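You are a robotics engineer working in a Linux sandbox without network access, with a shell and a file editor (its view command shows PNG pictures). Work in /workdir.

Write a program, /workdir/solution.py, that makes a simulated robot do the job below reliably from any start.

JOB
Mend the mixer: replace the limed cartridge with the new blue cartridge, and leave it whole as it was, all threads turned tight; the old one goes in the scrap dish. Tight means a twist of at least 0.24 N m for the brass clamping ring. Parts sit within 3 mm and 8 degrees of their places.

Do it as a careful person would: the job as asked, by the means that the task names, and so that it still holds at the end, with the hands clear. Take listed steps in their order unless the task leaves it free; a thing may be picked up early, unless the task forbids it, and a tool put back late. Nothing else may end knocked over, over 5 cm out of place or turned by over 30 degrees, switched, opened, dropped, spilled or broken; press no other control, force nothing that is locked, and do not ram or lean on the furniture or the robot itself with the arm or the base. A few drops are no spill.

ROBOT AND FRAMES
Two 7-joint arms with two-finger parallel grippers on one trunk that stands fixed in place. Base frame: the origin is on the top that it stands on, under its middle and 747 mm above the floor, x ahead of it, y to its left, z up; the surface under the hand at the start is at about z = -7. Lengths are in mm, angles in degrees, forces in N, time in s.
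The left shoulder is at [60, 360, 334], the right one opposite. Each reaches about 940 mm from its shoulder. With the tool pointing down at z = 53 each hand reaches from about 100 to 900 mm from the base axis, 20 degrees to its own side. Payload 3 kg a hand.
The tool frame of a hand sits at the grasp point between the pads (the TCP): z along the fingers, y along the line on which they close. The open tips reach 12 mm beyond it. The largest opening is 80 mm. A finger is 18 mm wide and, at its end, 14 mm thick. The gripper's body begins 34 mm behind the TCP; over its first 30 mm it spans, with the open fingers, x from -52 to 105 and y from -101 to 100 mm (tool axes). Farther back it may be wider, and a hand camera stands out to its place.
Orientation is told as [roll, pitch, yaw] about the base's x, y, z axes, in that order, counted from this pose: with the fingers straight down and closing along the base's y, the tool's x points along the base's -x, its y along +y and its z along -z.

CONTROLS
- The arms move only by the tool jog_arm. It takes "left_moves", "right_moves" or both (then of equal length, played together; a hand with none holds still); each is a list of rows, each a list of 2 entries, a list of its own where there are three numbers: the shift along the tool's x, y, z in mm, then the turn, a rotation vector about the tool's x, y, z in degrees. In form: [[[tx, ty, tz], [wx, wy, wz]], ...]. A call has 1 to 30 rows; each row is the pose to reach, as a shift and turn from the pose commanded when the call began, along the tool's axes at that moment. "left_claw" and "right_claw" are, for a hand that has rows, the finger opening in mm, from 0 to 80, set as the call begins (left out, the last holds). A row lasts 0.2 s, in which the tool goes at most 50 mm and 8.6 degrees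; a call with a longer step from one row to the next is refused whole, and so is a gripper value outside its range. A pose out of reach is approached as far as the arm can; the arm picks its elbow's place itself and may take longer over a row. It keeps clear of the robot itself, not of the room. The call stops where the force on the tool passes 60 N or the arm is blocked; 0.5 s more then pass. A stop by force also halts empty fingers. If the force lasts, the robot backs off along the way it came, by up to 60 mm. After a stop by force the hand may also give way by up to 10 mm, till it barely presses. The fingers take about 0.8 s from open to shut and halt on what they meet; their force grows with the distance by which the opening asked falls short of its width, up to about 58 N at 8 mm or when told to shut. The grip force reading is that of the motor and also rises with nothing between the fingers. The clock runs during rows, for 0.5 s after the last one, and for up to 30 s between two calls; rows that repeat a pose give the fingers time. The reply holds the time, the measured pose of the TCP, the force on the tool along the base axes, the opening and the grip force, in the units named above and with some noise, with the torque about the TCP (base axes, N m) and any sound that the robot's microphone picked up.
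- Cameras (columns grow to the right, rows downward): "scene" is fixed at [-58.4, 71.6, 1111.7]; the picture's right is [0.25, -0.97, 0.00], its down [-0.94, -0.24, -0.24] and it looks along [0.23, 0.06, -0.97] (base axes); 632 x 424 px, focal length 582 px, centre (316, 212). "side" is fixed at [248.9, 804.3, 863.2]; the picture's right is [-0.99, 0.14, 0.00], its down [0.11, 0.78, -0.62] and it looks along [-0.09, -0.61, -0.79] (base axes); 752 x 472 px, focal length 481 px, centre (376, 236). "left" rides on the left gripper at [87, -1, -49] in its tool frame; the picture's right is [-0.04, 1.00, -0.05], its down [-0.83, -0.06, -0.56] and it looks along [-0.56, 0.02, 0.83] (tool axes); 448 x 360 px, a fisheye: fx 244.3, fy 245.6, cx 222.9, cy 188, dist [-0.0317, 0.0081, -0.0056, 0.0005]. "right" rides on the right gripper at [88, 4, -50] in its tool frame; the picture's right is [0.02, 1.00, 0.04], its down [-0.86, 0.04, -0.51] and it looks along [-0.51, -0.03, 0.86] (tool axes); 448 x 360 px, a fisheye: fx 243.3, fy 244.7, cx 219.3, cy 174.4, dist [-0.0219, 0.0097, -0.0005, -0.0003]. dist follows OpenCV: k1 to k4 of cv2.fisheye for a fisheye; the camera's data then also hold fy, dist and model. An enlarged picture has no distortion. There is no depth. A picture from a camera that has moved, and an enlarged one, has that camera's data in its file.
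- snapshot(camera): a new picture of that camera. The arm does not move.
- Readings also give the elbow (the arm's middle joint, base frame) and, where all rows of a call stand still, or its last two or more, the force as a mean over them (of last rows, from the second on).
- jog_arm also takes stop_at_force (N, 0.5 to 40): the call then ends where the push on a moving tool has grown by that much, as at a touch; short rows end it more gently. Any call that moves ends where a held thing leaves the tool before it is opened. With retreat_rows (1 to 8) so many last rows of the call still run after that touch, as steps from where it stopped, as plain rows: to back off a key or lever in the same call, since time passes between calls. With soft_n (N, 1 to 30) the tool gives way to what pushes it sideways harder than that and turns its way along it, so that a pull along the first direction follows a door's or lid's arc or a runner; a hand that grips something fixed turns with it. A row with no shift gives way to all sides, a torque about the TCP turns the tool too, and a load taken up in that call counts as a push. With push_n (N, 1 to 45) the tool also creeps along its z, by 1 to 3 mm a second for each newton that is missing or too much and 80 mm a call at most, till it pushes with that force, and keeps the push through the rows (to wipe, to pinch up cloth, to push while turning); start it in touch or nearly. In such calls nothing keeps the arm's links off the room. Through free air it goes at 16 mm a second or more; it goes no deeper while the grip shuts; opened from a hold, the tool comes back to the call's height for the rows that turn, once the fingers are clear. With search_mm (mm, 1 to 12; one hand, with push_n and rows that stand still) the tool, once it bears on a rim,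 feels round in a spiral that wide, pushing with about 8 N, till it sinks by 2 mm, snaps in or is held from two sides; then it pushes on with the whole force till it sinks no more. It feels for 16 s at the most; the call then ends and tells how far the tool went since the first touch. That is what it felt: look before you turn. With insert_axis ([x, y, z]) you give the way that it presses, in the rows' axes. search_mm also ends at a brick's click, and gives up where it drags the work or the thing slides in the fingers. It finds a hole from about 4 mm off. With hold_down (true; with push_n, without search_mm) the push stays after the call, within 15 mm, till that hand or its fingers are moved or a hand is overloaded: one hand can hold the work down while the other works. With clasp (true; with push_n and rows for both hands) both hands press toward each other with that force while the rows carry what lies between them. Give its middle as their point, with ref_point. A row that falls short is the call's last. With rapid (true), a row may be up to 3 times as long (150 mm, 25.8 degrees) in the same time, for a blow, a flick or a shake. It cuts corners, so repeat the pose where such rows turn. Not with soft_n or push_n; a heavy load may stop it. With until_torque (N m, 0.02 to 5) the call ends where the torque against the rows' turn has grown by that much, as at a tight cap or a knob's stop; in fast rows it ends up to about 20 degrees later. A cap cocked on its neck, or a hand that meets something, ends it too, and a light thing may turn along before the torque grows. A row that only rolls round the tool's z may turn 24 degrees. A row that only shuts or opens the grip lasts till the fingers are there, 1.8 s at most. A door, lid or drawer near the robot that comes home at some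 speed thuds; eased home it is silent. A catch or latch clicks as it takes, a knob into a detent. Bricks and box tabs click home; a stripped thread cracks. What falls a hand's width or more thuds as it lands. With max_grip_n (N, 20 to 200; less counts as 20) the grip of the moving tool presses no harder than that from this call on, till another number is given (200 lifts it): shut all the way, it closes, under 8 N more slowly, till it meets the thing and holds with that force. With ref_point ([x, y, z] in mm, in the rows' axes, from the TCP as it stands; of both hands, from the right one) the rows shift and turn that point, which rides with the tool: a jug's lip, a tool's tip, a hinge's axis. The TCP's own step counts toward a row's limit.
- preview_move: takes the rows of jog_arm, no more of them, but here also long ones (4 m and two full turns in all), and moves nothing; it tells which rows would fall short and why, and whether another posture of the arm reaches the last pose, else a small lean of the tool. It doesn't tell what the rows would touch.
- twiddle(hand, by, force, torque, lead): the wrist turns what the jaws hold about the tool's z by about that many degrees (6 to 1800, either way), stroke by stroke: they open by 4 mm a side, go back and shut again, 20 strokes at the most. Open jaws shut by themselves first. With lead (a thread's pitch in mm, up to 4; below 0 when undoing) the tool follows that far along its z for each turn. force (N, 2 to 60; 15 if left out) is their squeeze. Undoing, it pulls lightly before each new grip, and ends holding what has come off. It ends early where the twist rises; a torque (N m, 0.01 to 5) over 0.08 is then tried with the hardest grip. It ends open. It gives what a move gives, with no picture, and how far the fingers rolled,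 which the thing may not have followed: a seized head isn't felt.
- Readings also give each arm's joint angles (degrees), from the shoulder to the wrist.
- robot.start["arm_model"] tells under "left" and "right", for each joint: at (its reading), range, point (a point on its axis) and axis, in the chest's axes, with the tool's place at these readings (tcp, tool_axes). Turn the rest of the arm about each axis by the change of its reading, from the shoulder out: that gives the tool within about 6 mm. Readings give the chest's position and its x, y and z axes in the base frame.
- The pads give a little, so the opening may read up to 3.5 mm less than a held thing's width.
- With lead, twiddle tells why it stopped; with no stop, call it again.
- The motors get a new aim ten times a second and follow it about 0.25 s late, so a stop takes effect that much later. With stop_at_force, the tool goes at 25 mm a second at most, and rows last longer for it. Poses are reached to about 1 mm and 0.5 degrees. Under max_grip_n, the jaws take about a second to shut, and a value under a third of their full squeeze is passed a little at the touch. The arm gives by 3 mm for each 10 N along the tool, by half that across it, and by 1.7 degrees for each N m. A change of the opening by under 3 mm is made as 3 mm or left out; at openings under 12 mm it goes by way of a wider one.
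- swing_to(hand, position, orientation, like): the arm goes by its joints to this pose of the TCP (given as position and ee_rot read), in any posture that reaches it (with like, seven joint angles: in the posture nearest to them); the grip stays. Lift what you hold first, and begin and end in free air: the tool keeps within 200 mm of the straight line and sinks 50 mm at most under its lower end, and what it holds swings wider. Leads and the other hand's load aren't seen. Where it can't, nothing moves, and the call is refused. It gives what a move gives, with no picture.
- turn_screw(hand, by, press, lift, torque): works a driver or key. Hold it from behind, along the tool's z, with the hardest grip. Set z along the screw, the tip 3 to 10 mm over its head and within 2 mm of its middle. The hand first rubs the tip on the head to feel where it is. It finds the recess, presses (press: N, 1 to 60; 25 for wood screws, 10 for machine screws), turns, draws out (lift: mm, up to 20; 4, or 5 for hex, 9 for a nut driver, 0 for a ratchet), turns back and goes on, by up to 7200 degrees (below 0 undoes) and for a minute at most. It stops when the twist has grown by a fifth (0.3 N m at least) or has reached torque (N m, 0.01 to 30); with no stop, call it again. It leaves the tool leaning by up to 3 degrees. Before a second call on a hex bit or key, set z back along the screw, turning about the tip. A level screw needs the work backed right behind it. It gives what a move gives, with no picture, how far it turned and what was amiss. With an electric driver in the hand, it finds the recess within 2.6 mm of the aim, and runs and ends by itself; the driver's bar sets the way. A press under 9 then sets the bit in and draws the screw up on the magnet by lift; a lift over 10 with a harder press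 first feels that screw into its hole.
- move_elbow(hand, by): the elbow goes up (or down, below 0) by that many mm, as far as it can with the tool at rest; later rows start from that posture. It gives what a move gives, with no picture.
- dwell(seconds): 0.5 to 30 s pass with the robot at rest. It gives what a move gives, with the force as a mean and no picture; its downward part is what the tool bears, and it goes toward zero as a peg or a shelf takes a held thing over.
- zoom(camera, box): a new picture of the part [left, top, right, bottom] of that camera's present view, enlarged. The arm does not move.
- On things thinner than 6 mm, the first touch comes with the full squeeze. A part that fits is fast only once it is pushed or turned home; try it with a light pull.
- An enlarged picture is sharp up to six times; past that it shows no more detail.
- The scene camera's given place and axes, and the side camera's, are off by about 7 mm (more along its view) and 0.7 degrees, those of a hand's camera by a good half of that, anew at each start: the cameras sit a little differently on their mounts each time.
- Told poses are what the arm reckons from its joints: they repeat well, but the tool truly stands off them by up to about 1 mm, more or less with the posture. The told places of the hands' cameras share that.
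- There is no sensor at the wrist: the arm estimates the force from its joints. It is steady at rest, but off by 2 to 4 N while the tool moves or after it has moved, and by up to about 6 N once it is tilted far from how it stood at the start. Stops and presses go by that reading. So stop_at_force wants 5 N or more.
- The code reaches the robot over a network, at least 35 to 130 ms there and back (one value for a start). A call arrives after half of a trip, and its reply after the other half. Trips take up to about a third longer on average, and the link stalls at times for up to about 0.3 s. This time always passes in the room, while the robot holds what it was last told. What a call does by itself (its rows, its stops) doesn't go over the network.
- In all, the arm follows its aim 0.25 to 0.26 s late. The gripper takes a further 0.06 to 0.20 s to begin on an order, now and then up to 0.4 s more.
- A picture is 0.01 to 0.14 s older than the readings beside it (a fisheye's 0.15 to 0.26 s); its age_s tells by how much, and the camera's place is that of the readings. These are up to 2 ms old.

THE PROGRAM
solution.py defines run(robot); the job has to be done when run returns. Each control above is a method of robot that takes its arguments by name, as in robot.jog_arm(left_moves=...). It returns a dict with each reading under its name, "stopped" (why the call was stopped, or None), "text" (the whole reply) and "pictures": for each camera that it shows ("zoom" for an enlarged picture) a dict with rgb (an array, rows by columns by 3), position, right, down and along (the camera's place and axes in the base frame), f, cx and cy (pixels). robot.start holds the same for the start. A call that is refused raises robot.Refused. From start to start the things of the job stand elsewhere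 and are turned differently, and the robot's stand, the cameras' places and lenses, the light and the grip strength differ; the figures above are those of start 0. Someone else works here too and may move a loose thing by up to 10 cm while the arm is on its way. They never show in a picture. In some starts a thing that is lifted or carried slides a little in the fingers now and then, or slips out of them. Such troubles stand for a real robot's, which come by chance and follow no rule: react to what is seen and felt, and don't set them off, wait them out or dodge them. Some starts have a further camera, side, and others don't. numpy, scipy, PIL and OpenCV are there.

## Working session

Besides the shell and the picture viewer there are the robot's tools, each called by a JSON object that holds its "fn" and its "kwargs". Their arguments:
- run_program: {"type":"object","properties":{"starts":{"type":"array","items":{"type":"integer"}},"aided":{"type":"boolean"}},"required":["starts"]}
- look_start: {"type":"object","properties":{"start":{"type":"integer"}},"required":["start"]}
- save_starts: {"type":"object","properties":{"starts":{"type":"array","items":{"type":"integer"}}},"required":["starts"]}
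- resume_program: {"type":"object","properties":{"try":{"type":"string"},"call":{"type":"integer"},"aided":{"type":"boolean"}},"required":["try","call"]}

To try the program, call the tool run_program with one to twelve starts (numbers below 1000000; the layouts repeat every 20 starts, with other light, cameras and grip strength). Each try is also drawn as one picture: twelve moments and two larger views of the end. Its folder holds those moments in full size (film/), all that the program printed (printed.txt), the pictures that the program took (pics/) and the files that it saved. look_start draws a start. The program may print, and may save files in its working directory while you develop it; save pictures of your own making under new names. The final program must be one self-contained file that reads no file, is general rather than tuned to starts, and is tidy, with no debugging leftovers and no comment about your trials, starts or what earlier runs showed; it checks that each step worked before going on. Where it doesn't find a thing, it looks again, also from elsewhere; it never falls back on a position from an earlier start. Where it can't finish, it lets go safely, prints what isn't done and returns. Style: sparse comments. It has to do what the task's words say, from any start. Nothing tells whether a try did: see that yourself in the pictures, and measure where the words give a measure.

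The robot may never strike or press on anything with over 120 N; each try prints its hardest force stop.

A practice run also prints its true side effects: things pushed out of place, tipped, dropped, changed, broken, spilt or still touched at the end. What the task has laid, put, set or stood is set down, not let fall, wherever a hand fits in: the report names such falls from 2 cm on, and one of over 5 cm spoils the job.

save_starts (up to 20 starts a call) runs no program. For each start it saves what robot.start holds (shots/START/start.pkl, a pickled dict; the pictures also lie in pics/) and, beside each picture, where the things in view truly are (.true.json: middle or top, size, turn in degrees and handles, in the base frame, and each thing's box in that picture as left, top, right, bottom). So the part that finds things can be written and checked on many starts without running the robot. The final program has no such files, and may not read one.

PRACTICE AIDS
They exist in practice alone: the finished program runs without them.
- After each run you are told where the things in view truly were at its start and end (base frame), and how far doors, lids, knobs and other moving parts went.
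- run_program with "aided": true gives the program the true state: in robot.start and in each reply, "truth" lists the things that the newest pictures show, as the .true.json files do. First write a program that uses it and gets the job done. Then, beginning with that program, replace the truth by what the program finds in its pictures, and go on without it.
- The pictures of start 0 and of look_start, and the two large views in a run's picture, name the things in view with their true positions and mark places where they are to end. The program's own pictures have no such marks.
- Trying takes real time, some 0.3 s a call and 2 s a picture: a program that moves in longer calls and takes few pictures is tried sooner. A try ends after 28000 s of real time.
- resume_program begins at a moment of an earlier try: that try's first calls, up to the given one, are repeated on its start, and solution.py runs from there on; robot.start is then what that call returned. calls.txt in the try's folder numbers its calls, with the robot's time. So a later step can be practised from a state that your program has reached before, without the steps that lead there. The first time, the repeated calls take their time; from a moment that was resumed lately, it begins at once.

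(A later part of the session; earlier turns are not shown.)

```bash
cd /workdir && wc -l src/*.py && cat src/e_bench.py src/g_eyes.py
```

```text
  139 src/a_geom.py
  172 src/b_arm.py
   67 src/c_marks.py
  214 src/d_shapes.py
  138 src/e_bench.py
  175 src/f_scene.py
  189 src/g_eyes.py
  269 src/h_hands.py
  257 src/i_job.py
   55 src/z_dev.py
 1675 total


def table_grid(height, step):
    """Points over all of the table that the hands can reach."""
    points = grid((0, 0, height), 810, step)
    return points[np.abs(points[:, 0, 1]) < 660][:, points[0, :, 0] > -150]


def tints(view, points, blur):
    """Red and blue against green, as logarithms, and which of the points are in sight."""
    rgb, seen = view.sample(points, view.smoothed(points.mean((0, 1)), blur))
    logs = np.log(rgb + 5.0)
    return logs[..., ::2] - logs[..., 1:2], seen & ~view.behind_hand(points)


def wood_tint(view, level):
    tint, seen = tints(view, grid((320, -30, level), 230, 6), 2)
    return np.median(tint[seen], 0)


def find_blue(views, level):
    """Places of small blue things on the table, the likeliest first."""
    points = table_grid(level + 25, 3)
    votes, counts = 0.0, 0.5
    for view in views:
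        tint, seen = tints(view, points, 2)
        blue = np.maximum(tint[..., 1] - tint[..., 0], 0).astype(np.float32)
        spot = cv2.morphologyEx(cv2.blur(blue, (7, 7)), cv2.MORPH_TOPHAT, np.ones((17, 17)))
        votes, counts = votes + cv2.blur(spot, (3, 3)) * seen, counts + seen
    return peaks(votes / counts, points, level)


def is_blue(views, point):
    return np.median([warmth(view.sample(grid(point, 4, 2))[0]) for view in views]) < -0.12


def find_changes(before, after, level, known):
    """Places away from the known ones where something other than the dish has appeared, the likeliest first."""
    points = table_grid(level + 14, 3)
    changes = []
    for pair in zip(before, after):
        old, new = (view.sample(points, np.log(view.smoothed(points.mean((0, 1)), 1) + 15))[0] for view in pair)
        change = length(new - old - cv2.blur(new - old, (41, 41)))
        oddness = length(new - cv2.medianBlur((40 * new).astype(np.uint8), 35) / 40)
        tint, seen = tints(pair[1], points, 2)
        red = (tint - wood_tint(pair[1], level) > [0.2, 0]).all(-1)
        changes.append(cv2.blur(np.minimum(change, oddness) * seen * ~red, (9, 9)))
    votes = np.median(changes, 0) + 0.3 * np.max(changes, 0)
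    for place in known:
        votes[length((points - place)[..., :2]) < 34] = 0
    return peaks(votes, points, level)


def peaks(votes, points, level):
    places = []
    while len(places) < 6 and votes.max() > 0.1:
        places.append(at_height(points[np.unravel_index(votes.argmax(), votes.shape)], level))
        votes = votes * (length((points - places[-1])[..., :2]) > 45)
    return places


def find_dish(view, level):
    """Corners of the red dish's rim, or None."""
    points = table_grid(level + 18, 3)
    tint, seen = tints(view, points, 2)
    redness = seen * (tint[..., 0] - wood_tint(view, level)[0])
    for least in (0.3, 0.2, 0.45):
        red = cv2.morphologyEx((redness > least).astype(np.uint8), cv2.MORPH_OPEN, np.ones((3, 3)))
        for contour in cv2.findContours(red, cv2.RETR_EXTERNAL, cv2.CHAIN_APPROX_SIMPLE)[0]:
            box = cv2.minAreaRect(contour)
            short, long = 3 * np.sort(box[1])
            if 82 < short < 120 and 110 < long < 155 and 9 * cv2.contourArea(contour) > 0.75 * short * long:
                return points[0, 0] + 3 * cv2.boxPoints(box) @ np.eye(2, 3)
    return None


def find_lug(views, foot, axes, scale):
    """Angle of a cartridge's white lug about its axis, from axes' x, and how clearly it shows."""
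    angles = np.radians(np.arange(360.0))[:, None]
    radial = np.cos(angles) * axes[:, 0] + np.sin(angles) * axes[:, 1]
    aside = np.cross(axes[:, 2], radial)
    total, weights = 0.0, 0.05
    for view in views:
        white = np.log(view.smoothed(foot, 0.3).min(-1) + 20)

        def patch(out, across):
            spots = [foot + scale * (r * radial + a * aside + h * axes[:, 2]) for r in out for a in across for h in (31, 33, 35)]
            return view.sample(np.stack(spots, 1), white)[0].mean(1)

        contrast = patch((14, 15.3), (-1.8, -0.9, 0, 0.9, 1.8)) - patch((13.5,), (-4.5, -3.5, 3.5, 4.5))
        facing = np.maximum(radial @ unit(view.eye - foot), 0) ** 2
        total, weights = total + facing * contrast, weights + facing
    score = total / weights
    near = wrap(np.arange(360.0) - score.argmax())
    crest = np.maximum(score - 0.6 * score.max(), 0) * (np.abs(near) < 15) + 1e-9
    return score.argmax() + crest @ near / crest.sum(), score.max()


class Bench:
    """Where the table top is bare."""
    CELL = 5.0

    def __init__(self, views, level):
        self.points = table_grid(level, self.CELL)
        bare = 0
        for view in views:
            tint, seen = tints(view, self.points, 3)
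            wood = wood_tint(view, level)
            depth = np.clip(tint @ wood / (wood @ wood + 1e-9), 1, 1.6)
            bare = bare + (seen & (length(tint - depth[..., None] * wood) < 0.125))
        taken = cv2.morphologyEx((bare < 2).astype(np.uint8), cv2.MORPH_OPEN, np.ones((3, 3)))
        self.taken = cv2.morphologyEx(taken, cv2.MORPH_CLOSE, np.ones((5, 5))) > 0

    def distance_to(self, cells):
        return self.CELL * cv2.distanceTransform((~cells).astype(np.uint8), cv2.DIST_L2, 5)

    def distance_from(self, place):
        return length((self.points - place)[..., :2])

    def forget(self, place, radius):
        self.taken &= self.distance_from(place) > radius

    def occupy(self, place, radius):
        self.taken |= self.distance_from(place) < radius

    def tall(self):
        """Wide things ahead of the robot, such as the leaflet."""
        wide = cv2.morphologyEx(self.taken.astype(np.uint8), cv2.MORPH_OPEN, np.ones((13, 13)))
        return self.taken & (cv2.dilate(wide, np.ones((9, 9))) > 0) & (self.points[..., 0] > 230)

    def near_bare(self, place):
        return not self.taken[self.distance_from(place) < 45].all()

    def obstacles(self):
        """Points along the borders of what is not bare table."""
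        low, high = (self.points[::3, ::3][(cells & (self.distance_to(~cells) < depth))[::3, ::3]]
                     for cells, depth in ((self.taken, 50), (self.tall(), 20)))
        return np.vstack([low + 20 * UP] + [high + z * UP for z in range(50, 300, 60)])

class Eyes:
    """Moves the hand about and finds things with its camera."""

    def __init__(self, robot):
        self.robot = robot
        self.right, self.left = Arm(robot, 'right'), Arm(robot, 'left')
        self.arm = self.right
        self.scene = self.first_views = self.sidestep = None
        self.sidesteps = cycle(np.array([(0, 0, 0), (50, 20, -25), (40, -70, 50)], float))
        self.held = self.hold = None
        self.failed_grips = []

    @staticmethod
    def park(arm):
        arm.go(np.array([400.0, 450.0 * arm.side, 590.0]), down(0), over=460)

    def change_to(self, arm):
        idle, self.arm = self.arm, arm
        if idle is not arm:
            self.park(idle)

    def travel(self, p, R, claw=None, within=3.0):
        """Moves the hand, high enough to pass over everything on the way."""
        arm, scene, obstacles = self.arm, self.scene, self.scene.obstacles(self.held)
        obstacles = obstacles[obstacles[:, 2] < 310]

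        def blocked(q, Q):
            if self.held:
                local = (obstacles - q) @ Q @ self.hold.R.T + self.hold.p
                r = self.held.shape.radius
                if box_distance(local, (-r, -r, 0), (4.5 * r if self.held is scene.lever else r, r, self.held.shape.height)) < 12:
                    return True
            return scene.clearance(arm, q, Q, max(claw or 0, arm.width), obstacles) < 15 or length(obstacles - q).min() < 35

        over = max(p[2], arm.p[2])
        while over < 380 and any(blocked(*pose) for pose in arm.route(p, R, over, 15) if pose[0][2] > over - 1):
            over += 15
        arm.go(p, R, over, claw, 25.0 if self.held else 40.0, within)

    def overviews(self):
        """Wide pictures of the table from three places."""
        for place, yaw in (((240, -120, 430), 20), ((400, -40, 420), 10), ((300, 170, 420), 55)):
            with suppress(OutOfReach):
                self.arm.go(place + self.sidestep, down(yaw, 22), over=400, claw=None if self.held else 80)
            yield self.arm.snapshot()

    def scene_view(self):
        return View(self.robot.snapshot(camera='scene')['pictures']['scene'])

    def survey(self):
        """Finds the mixer, the dish, the blue cartridge and the bare table; a second try looks from elsewhere."""
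        self.sidestep = next(self.sidesteps)
        for arm in (self.left, self.right):
            self.park(arm)
        middle, fixed = np.array([270.0, 60.0, 155.0]), self.scene_view()
        found = [find_marks(View(enlarge(self.robot, 'scene', fixed, middle, 500)), middle, 260)]
        views = []
        for view in self.overviews():
            views.append(view)
            if max(score for score, *_ in found) < 0.85:
                below = at_height(view.eye, middle[2])
                found.append(find_marks(self.arm.look(below, 400), below, 220))
        score, cap, _ = max(found, key=lambda f: f[0])
        if score < 0.7:
            raise Trouble('the mixer is not in sight')
        scene = Scene(*self.measure_mixer(cap), (self.right, self.left))
        self.first_views = [view.mounted(self.arm.mount) for view in views]
        scene.bench = Bench(views + [fixed], scene.level)
        dishes = [dish for view in views + [fixed] if (dish := find_dish(view, scene.level)) is not None]
        blues = [blue for blue in find_blue(views, scene.level) if length(blue - scene.base) > 45 and scene.bench.near_bare(blue)]
        if not dishes or not blues:
            raise Trouble('the scrap dish or the blue cartridge is not in sight')
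        scene.rim, scene.new.foot = dishes[0], blues[0]
        for place, radius in ((scene.base, 115), (scene.dish, 88), (scene.new.foot, 40)):
            scene.bench.forget(place, radius)
        self.scene = scene

    def measure_mixer(self, cap):
        """Finds the cap, the handle's heading, the mixer's size and the camera's true mount from the cap's marks."""
        arm, sightings, scale = self.arm, [], 1.0
        for wrist, pitch, roll, offset in ((15, 0, 0, (0, 0, 130)), (-100, 15, 0, (10, 30, 90)), (-100, 0, 0, (0, 0, 50)),
                                           (-45, 0, 15, (0, -30, 60)), (15, 0, -15, (-15, 25, 50)),
                                           (80, 15, 0, (0, 0, 45)), (80, 0, 0, (20, 40, 70)), (0, 0, 0, (0, 0, 45))):
            R = down(arm.mid_yaw(cap) + wrist, pitch, roll)
            if not arm.reaches((cap - R @ offset, R), over=None):
                continue
            arm.go(cap - R @ offset, R)
            half = 45 if len(sightings) < 2 else 15
            view = arm.look(cap, 2 * half + 30)
            score, place, front = find_marks(view, cap, half, scale)
            if score > 0.72:
                sightings.append((view, view.project(fit_marks(view, place, front, scale))))
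                arm.mount, cap, front, scale, errors = solve_mount(arm.told_mount, sightings, place, front)
        if len(sightings) < 5 or errors.max() > 1.0:
            arm.mount = arm.told_mount
            raise Trouble("the mixer's place cannot be measured")
        arm.go(cap + (TIPS + 8) * UP, down(arm.mid_yaw(cap)), claw=0)
        if not arm.touches(cap + (TIPS - 8) * UP, arm.aim[1], 6, 1.0):
            raise Trouble("the mixer's cap cannot be felt")
        felt = at_height(cap, arm.p[2] - TIPS)
        arm.shift(40 * UP)
        dbg('cap0', cap, round(scale, 3), 'felt', round(felt[2], 1))
        arm.mount, cap, front, scale, errors = solve_mount(arm.told_mount, sightings, felt, front, 0.2)
        dbg('cap', cap, round(front, 1), round(scale, 3), errors.max().round(2), len(sightings))
        return cap, front, scale

    def look_round(self, point, count, but):
        """Pictures of a point from several sides."""
        arm, obstacles = self.arm, self.scene.obstacles(but)
        arm.relax()
        options = []
        for bearing, (slope, distance) in product(range(0, 360, 30), ((0.62, 240), (0.62, 410), (1.1, 400))):
            sight = unit(slope * toward(bearing) + UP)
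            screened = length(np.cross(obstacles - point, sight))[(obstacles - point) @ sight > 10].min(initial=99)
            for askew, pitch in ((0, 0), (0, 20), (40, 10), (-40, 10), (180, 45)) if slope < 1 else ((0, 0), (180, 45)):
                R = down(bearing + 180 + askew, pitch)
                p = point + distance * sight - R @ arm.mount[0]
                cost = (self.scene.strain(arm, p, R, 80, obstacles) + 2 * max(0, 35 - screened)
                        + (abs(askew) + pitch) / 8 + distance / 2)
                options.append((cost + abs(arm.polar(p, R)[3] - arm.polar(*arm.aim)[3]) / 30, bearing, p, R))
        views, bearings, apart = [], [], 360 / count
        for tries in range(1, 50):
            options.sort(key=lambda o: o[0] + sum(max(0, apart - abs(wrap(o[1] - b))) for b in bearings) / 1.5)
            cost, bearing, p, R = options.pop(0)
            if tries % 7 == 0:
                arm.relax()
            if cost < np.inf and arm.reaches((p, R), over=p[2]):
                with suppress(OutOfReach):
                    self.travel(p, R, 80)
                    views.append(arm.look(point, 130))
                    bearings.append(bearing)
            if len(views) == count:
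                break
        return views

    def likely_places(self, part):
        """Where the part was last known, then where the table differs from how it first looked."""
        scene = self.scene
        if not part.lost:
            yield part.middle
        views = list(self.overviews())
        known = [other.middle for other in scene.parts if other is not part and not other.fitted]
        known += list(scene.bench.points[::4, ::4][scene.bench.tall()[::4, ::4]])
        if part is not scene.lever:
            known += [scene.lever.middle + out * scene.lever.axes[:, 0] for out in (40, 75)]
        places = find_blue(views, scene.level)[:2] if part is scene.new else []
        for place in places + find_changes(self.first_views, views, scene.level, known):
            if length(place - scene.base) > 25 and scene.bench.near_bare(place):
                yield place + 22 * UP
        yield scene.over_base(135)
        yield from (scene.over_base(30) + 45 * toward(scene.front + side) for side in range(30, 360, 60))

    def locate(self, part):
        """Finds a loose part, however it lies; False if its lug does not show clearly."""
        scene = self.scene
        for k, place in enumerate(self.likely_places(part)):
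            views = self.look_round(place, 4 if part is scene.new else 3, part)
            if len(views) < 2:
                continue
            floor = scene.over_base(scene.NECK_TOP)[2] if scene.on_mixer(place) and part.slender else -np.inf
            foot, axes, support = find_shape(views, part.shape, place, scene.level, floor, scene.possible)
            dbg('locate', part.name, foot, axes[:, 2], foot - part.foot, round(support, 2))
            middle = foot + axes[:, 2] * part.shape.height / 2
            twin = any(length(middle - other.middle) < 12 and not other.fitted for other in scene.parts if other is not part)
            mistaken = part.slender and is_blue(views, foot + 21 * axes[:, 2]) != (part is scene.new)
            if support > (0.39 if k or part.lost else 0.36) and not twin and (scene.on_mixer(middle) or not mistaken):
                break
        else:
            raise Trouble(f'the {part.name} is not to be found')
        if part is scene.new and axes[2, 2] > 0.9 and not part.lost:
            scene.bench.forget(middle, 45)
        if part is not scene.lever:
            axes = turn(swing(UP, axes[:, 2])) @ upright(heading(part.axes[:, 0] if axes[2, 2] > 0.9 else axes[:, 2]))
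        lug, contrast = find_lug(views, foot, axes, scene.scale) if part is scene.new and axes[2, 2] > 0.9 else (0, 1)
        dbg('lug', round(wrap(heading(axes[:, 0]) + lug + 90), 1), round(contrast, 2)) if lug else 0
        part.foot, part.axes, part.lost = foot, axes @ upright(lug), False
        return contrast > 0.28

    def locate_dish(self):
        scene = self.scene
        for view in chain([self.arm.snapshot()], self.overviews()):
            dish = find_dish(view, scene.level)
            if dish is not None:
                dbg('dish', dish.mean(0), dish.mean(0) - scene.dish)
                scene.rim = dish
                return
        raise Trouble('the scrap dish is not to be found')
```

```bash
cd /workdir && cat src/f_scene.py src/a_geom.py
```

```text
@dataclass(eq=False)
class Part:
    """A part of the mixer. Its axes: x to the handle or lug, z from the foot up."""
    name: str
    shape: Shape
    seat: np.ndarray
    grip: float
    width: float
    foot: np.ndarray
    axes: np.ndarray
    fitted: bool = True
    lost: bool = False

    @property
    def middle(self):
        return self.foot + self.axes[:, 2] * self.shape.height / 2

    @property
    def tilt(self):
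        return length(swing(UP, self.axes[:, 2]))

    @property
    def fallen(self):
        return self.tilt > 45

    @property
    def inverted(self):
        return self.tilt > 135

    @property
    def slender(self):
        return self.shape.height > 2 * self.shape.radius

    def surface(self):
        return self.shape.surface(self.foot, self.axes)


# The tool's pose in a part's frame, and the part's width there.
Hold = namedtuple('Hold', 'p R width')


def upright(front):
    return turn(front * UP)


def tool_pose(hold, foot, axes):
    return foot + axes @ hold.p, axes @ hold.R


def tip_height(p, R, opening):
    return p[2] + TIPS * R[2, 2] - 9 * abs(R[2, 0]) - (opening / 2 + 15) * abs(R[2, 1])


def hand_height(p, R):
    return p[2] + (HAND_CORNERS @ R[2]).min()


def among(pose, poses):
    return any(length(pose[0] - p) < 25 and np.trace(pose[1].T @ R) > 2.93 for p, R in poses)


def box_distance(points, low, high):
    return length(np.maximum(0, np.maximum(np.array(low) - points, points - high))).min()


def column(foot, radius, height):
    return [foot + radius * toward(a) + z * UP for a in range(0, 360, 30) for z in np.arange(height, 0, -25)]


class Scene:
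    """What is known of the mixer, its parts and the table."""
    # Heights over the table in the whole mixer, at scale 1.
    CAP, STEM_TOP, NECK_TOP = 168.0, 159.5, 118.5
    LUG_DEPTH = 7.0
    PLATE = np.array([45.0, 66.0, 22.0])

    def __init__(self, cap, front, scale, arms):
        self.front, self.scale = front, scale
        self.level = cap[2] - self.CAP * scale
        self.base = at_height(cap, self.level)
        self.bench = self.rim = None

        def part(name, shape, seat, grip, width):
            seat = self.over_base(seat)
            return Part(name, shape.scaled(scale), seat, grip, width * scale, seat, upright(front))

        deepest = self.STEM_TOP * scale - PALM + 2
        self.lever = part('lever', LEVER, 141, TIPS + 4.5, 40.2)
        self.shroud = part('shroud', SHROUD, 109, max(deepest - 109 * scale, TIPS + 4.5), 49.5)
        self.ring = part('ring', RING, 111, max(deepest - 111 * scale, TIPS + 4.5), 42.2)
        self.old = part('limed cartridge', CARTRIDGE, 83, 46 * scale + TIPS + 3, 9.1)
        self.new = part('blue cartridge', CARTRIDGE, 83, 46 * scale + TIPS + 3, 9.1)
        self.new.fitted = False
        self.parts = [self.lever, self.shroud, self.ring, self.old, self.new]
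        spout = [column(self.base + scale * out * toward(front), 11, 105 * scale) for out in range(35, 120, 20)]
        plate = self.base + scale * np.array(list(product(*(np.linspace(-half, half, 13) for half in self.PLATE[:2]),
                                                          self.PLATE[2:]))) @ upright(front).T
        self.fixtures = np.vstack([*spout, plate, column(self.base, 25 * scale, 110 * scale)])
        self.own_body = np.vstack([column(np.zeros(3), 30, 600), column(np.zeros(3), 62, 115),
                                   *(column(arm.shoulder, 70, 400) for arm in arms)])

    def over_base(self, height):
        return self.base + height * self.scale * UP

    @property
    def dish(self):
        return at_height(self.rim.mean(0), self.level)

    def possible(self, points):
        """Whether the points keep out of the mixer's body and its plate."""
        local = (points - self.base) @ upright(self.front) / self.scale
        r, z = length(local[:, :2]), local[:, 2]
        return not np.any((np.abs(local) < self.PLATE - 5).all(1) | (r < 21) & (z < np.where(r < 16, 78, 108)))

    def ground(self, part):
        return max(self.level, part.foot[2] + part.shape.lowest(part.axes))

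    def in_dish(self, part):
        outline = self.rim[:, :2].astype(np.float32)
        within = all(cv2.pointPolygonTest(outline, tuple(point[:2]), True) > -3 for point in part.surface())
        return within and self.ground(part) < self.level + 8

    def on_mixer(self, place):
        return length((place - self.base)[:2]) < 28 and place[2] > self.level + 70

    def obstacles(self, but=None):
        parts = [part.surface() for part in self.parts if part is not but]
        rim = np.vstack([spaced(self.rim[k - 1], self.rim[k])[::3] for k in range(4)])
        return np.vstack([self.fixtures, self.bench.obstacles(), rim + 3 * UP, rim + 6 * unit(self.dish - rim) + 5 * UP, *parts])

    def clearance(self, arm, p, R, opening, obstacles):
        """The least distance from hand and wrist to the obstacle points; the fingers need half of it."""
        local = (obstacles - p) @ R
        local[:, 1] = np.abs(local[:, 1])
        pads = local - [0, opening / 2, 0]
        fingers = min(box_distance(pads, (-9, -opening, -10), (9, 15, TIPS)), box_distance(pads, (-11, 10, -PALM), (11, 26, -12)))
        wrist = p - WRIST * R[:, 2] + 88 * unit(np.cross(np.cross(R[:, 2], (arm.shoulder - p) * [1, 1, 0]), R[:, 2]))
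        forearm = wrist + 85 * toward(heading(wrist - arm.shoulder) + 90)
        return min(cdist([wrist, forearm], obstacles).min() - 55, wrist[2] - self.level - 70, 2 * fingers,
                   *(box_distance(local, *box) - 2 for box in HAND_BOXES))

    def strain(self, arm, p, R, opening, obstacles):
        """How unfit a pose of the hand is: near to things, to the table, to the wrist's limits or to those of reach."""
        if self.on_mixer(p):
            obstacles = obstacles[length((obstacles - self.base)[:, :2]) > 135]
        headroom = hand_height(p, R) - self.level
        room = headroom > 3 and tip_height(p, R, opening) > self.level - 3 and self.clearance(arm, p, R, opening, obstacles)
        if room < 2:
            return np.inf
        reach = length((p - WRIST * R[:, 2] - arm.shoulder)[:2])
        own_room = self.clearance(arm, p, R, opening, self.own_body)
        return (max(0, 25 - room) ** 2 / 4 + 2 * max(0, 12 - headroom) + 1.5 * max(0, 20 - own_room)
                + max(0, abs(arm.polar(p, R)[3]) - 110) + max(0, 300 - reach, reach - 700, 6 * (reach - 800)) / 2)

    def free_spot(self, part, arms):
        """A place on the bare table with room for the hands, near the mixer."""
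        bench = self.bench
        lacks = [50 - bench.distance_to(bench.taken), 170 - bench.distance_to(bench.tall()), 250 - bench.points[..., 0]]
        lacks += [abs(bench.distance_from(arm.shoulder) - 500) - 160 for arm in arms]
        things = [(self.base, 165), (self.dish, 135)]
        things += [(other.foot, 135 if other.slender else 110) for other in self.parts if other is not part]
        if part is self.lever:
            things += [(place - 70 * toward(self.front), gap - 25) for place, gap in things]
        else:
            things.append((self.lever.foot + 70 * self.lever.axes[:, 0], 90))
        lacks += [gap - bench.distance_from(place) for place, gap in things]
        cost = bench.distance_from(self.base) + 8 * np.maximum(lacks, 0).sum(0)
        obstacles = self.obstacles(part)
        for spot in bench.points.reshape(-1, 3)[np.argsort(cost, axis=None)[:4000:4]]:
            poses = [(spot + part.grip * UP, down(self.front + yaw)) for yaw in (0, 180)]
            if all(any(self.strain(arm, *pose, 75, obstacles) < 30 for pose in poses) for arm in arms):
                return spot
        raise Trouble('there is no free place on the table')

"""Replace the cartridge of a basin mixer. Lengths are in mm, angles in degrees, forces in N."""
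import time
from collections import namedtuple
from contextlib import suppress
from dataclasses import dataclass
from itertools import chain, cycle, product

import cv2
import numpy as np
from scipy.optimize import least_squares
from scipy.spatial.distance import cdist
from scipy.spatial.transform import Rotation

UP = np.array([0.0, 0.0, 1.0])
FINGERS_DOWN = np.diag([-1.0, 1.0, -1.0])
WRIST, PALM, TIPS = 207.0, 34.0, 12.0
HAND_BOXES = np.array([((-22, -102, -150), (22, 102, -PALM)), ((-45, -45, -200), (45, 45, -108)),
                       ((-53, -18, -85), (0, 18, -45)), ((0, -15, -100), (80, 15, -70)), ((73, -25, -88), (109, 25, -49))])
HAND_CORNERS = np.array([(x, side * y, z) for side in (1, -1)
                         for x, y, z in ((-52, 20, -47), (-18, 101, -36), (18, 101, -36), (94, 25, -48), (108, 25, -70))])


class Trouble(Exception):
    """A step did not work."""


class OutOfReach(Trouble):
    """The arm fell short of a pose."""


def wrap(angle):
    return (angle + 180.0) % 360.0 - 180.0


def length(v):
    return np.linalg.norm(v, axis=-1)


def unit(v):
    return v / (length(v)[..., None] + 1e-12)


def heading(v):
    return np.degrees(np.arctan2(v[1], v[0]))


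def toward(angle):
    return np.array([np.cos(np.radians(angle)), np.sin(np.radians(angle)), 0.0])


def at_height(p, z):
    return np.array([p[0], p[1], z], float)


def turn(rotvec):
    return Rotation.from_rotvec(rotvec, degrees=True).as_matrix()


def rotvec_of(R):
    return Rotation.from_matrix(R).as_rotvec(degrees=True)


def swing(a, b):
    """The shortest rotation vector that takes direction a to direction b."""
    axis = np.cross(a, b)
    return unit(axis + [1e-9, 0, 0]) * np.degrees(np.arctan2(length(axis), a @ b))


def down(yaw, pitch=0.0, roll=0.0):
    """Tool axes; a positive pitch leans the hand away from its camera's side."""
    return Rotation.from_euler('xyz', [roll, pitch, yaw], degrees=True).as_matrix() @ FINGERS_DOWN


def grid(centre, half, step):
    """Level square of points; x grows with the column, y with the row."""
    ticks = np.arange(-round(half / step), round(half / step) + 1) * step
    x, y = np.meshgrid(ticks, ticks)
    return np.stack([x, y, 0 * x], -1) + np.asarray(centre, float)


class View:
    """A picture with its camera."""

    def __init__(self, picture):
        self.lens = picture
        self.rgb = picture['rgb']
        self.eye = np.array(picture['position'], float)
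        self.axes = np.array([picture['right'], picture['down'], picture['along']], float).T
        self.tool = None
        self.opening = None

    def mounted(self, mount):
        p, R = self.tool
        self.eye, self.axes = p + R @ mount[0], R @ mount[1]
        return self

    def project(self, points):
        lens = self.lens
        local = (np.asarray(points, float) - self.eye) @ self.axes
        xy, z = local[..., :2], local[..., 2]
        if lens.get('model') == 'fisheye':
            radius = length(xy) + 1e-9
            t = np.arctan2(radius, np.maximum(z, 1e-3))
            gain = t * np.polyval([*lens['dist'][::-1], 1.0], t * t) / radius
        else:
            gain = 1.0 / np.maximum(z, 1e-3)
        return xy * gain[..., None] * [lens['f'], lens.get('fy', lens['f'])] + [lens['cx'], lens['cy']]

    def inside(self, uv):
        rows, columns = self.rgb.shape[:2]
        return (uv > 1).all(-1) & (uv < [columns - 2, rows - 2]).all(-1)

    def behind_hand(self, points):
        if self.tool is None:
            return np.zeros(points.shape[:-1], bool)
        p, R = self.tool
        eye, local = (self.eye - p) @ R, (points - p) @ R
        hidden = False
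        for x in (32.0, 10.0, 0.0, -10.0):
            crossing = eye + (local - eye) * (eye[0] - x) / np.maximum(eye[0] - local[..., :1], 1e-3)
            out, z = np.abs(crossing[..., 1]) - self.opening / 2, crossing[..., 2]
            finger = (x < 20) & (z < TIPS + 1) & (out > -0.3) & (out < 20 - z / 2)
            hidden = hidden | (local[..., 0] < x) & (finger | (z < -PALM))
        return hidden

    def sample(self, points, image=None):
        """Picture values at a 2-D array of points, and which of these are in the picture."""
        uv = self.project(points).astype(np.float32)
        image = self.rgb.astype(np.float32) if image is None else image
        return cv2.remap(image, uv, None, cv2.INTER_LINEAR, borderMode=cv2.BORDER_REPLICATE), self.inside(uv)

    def pixels_per_mm(self, point):
        a, b = self.project([point, point + self.axes[:, 0]])
        return float(length(a - b))

    def smoothed(self, point, mm):
        sigma = np.clip(mm * self.pixels_per_mm(point), 0.6, 12.0)
        return cv2.GaussianBlur(self.rgb.astype(np.float32), (0, 0), sigma)
```

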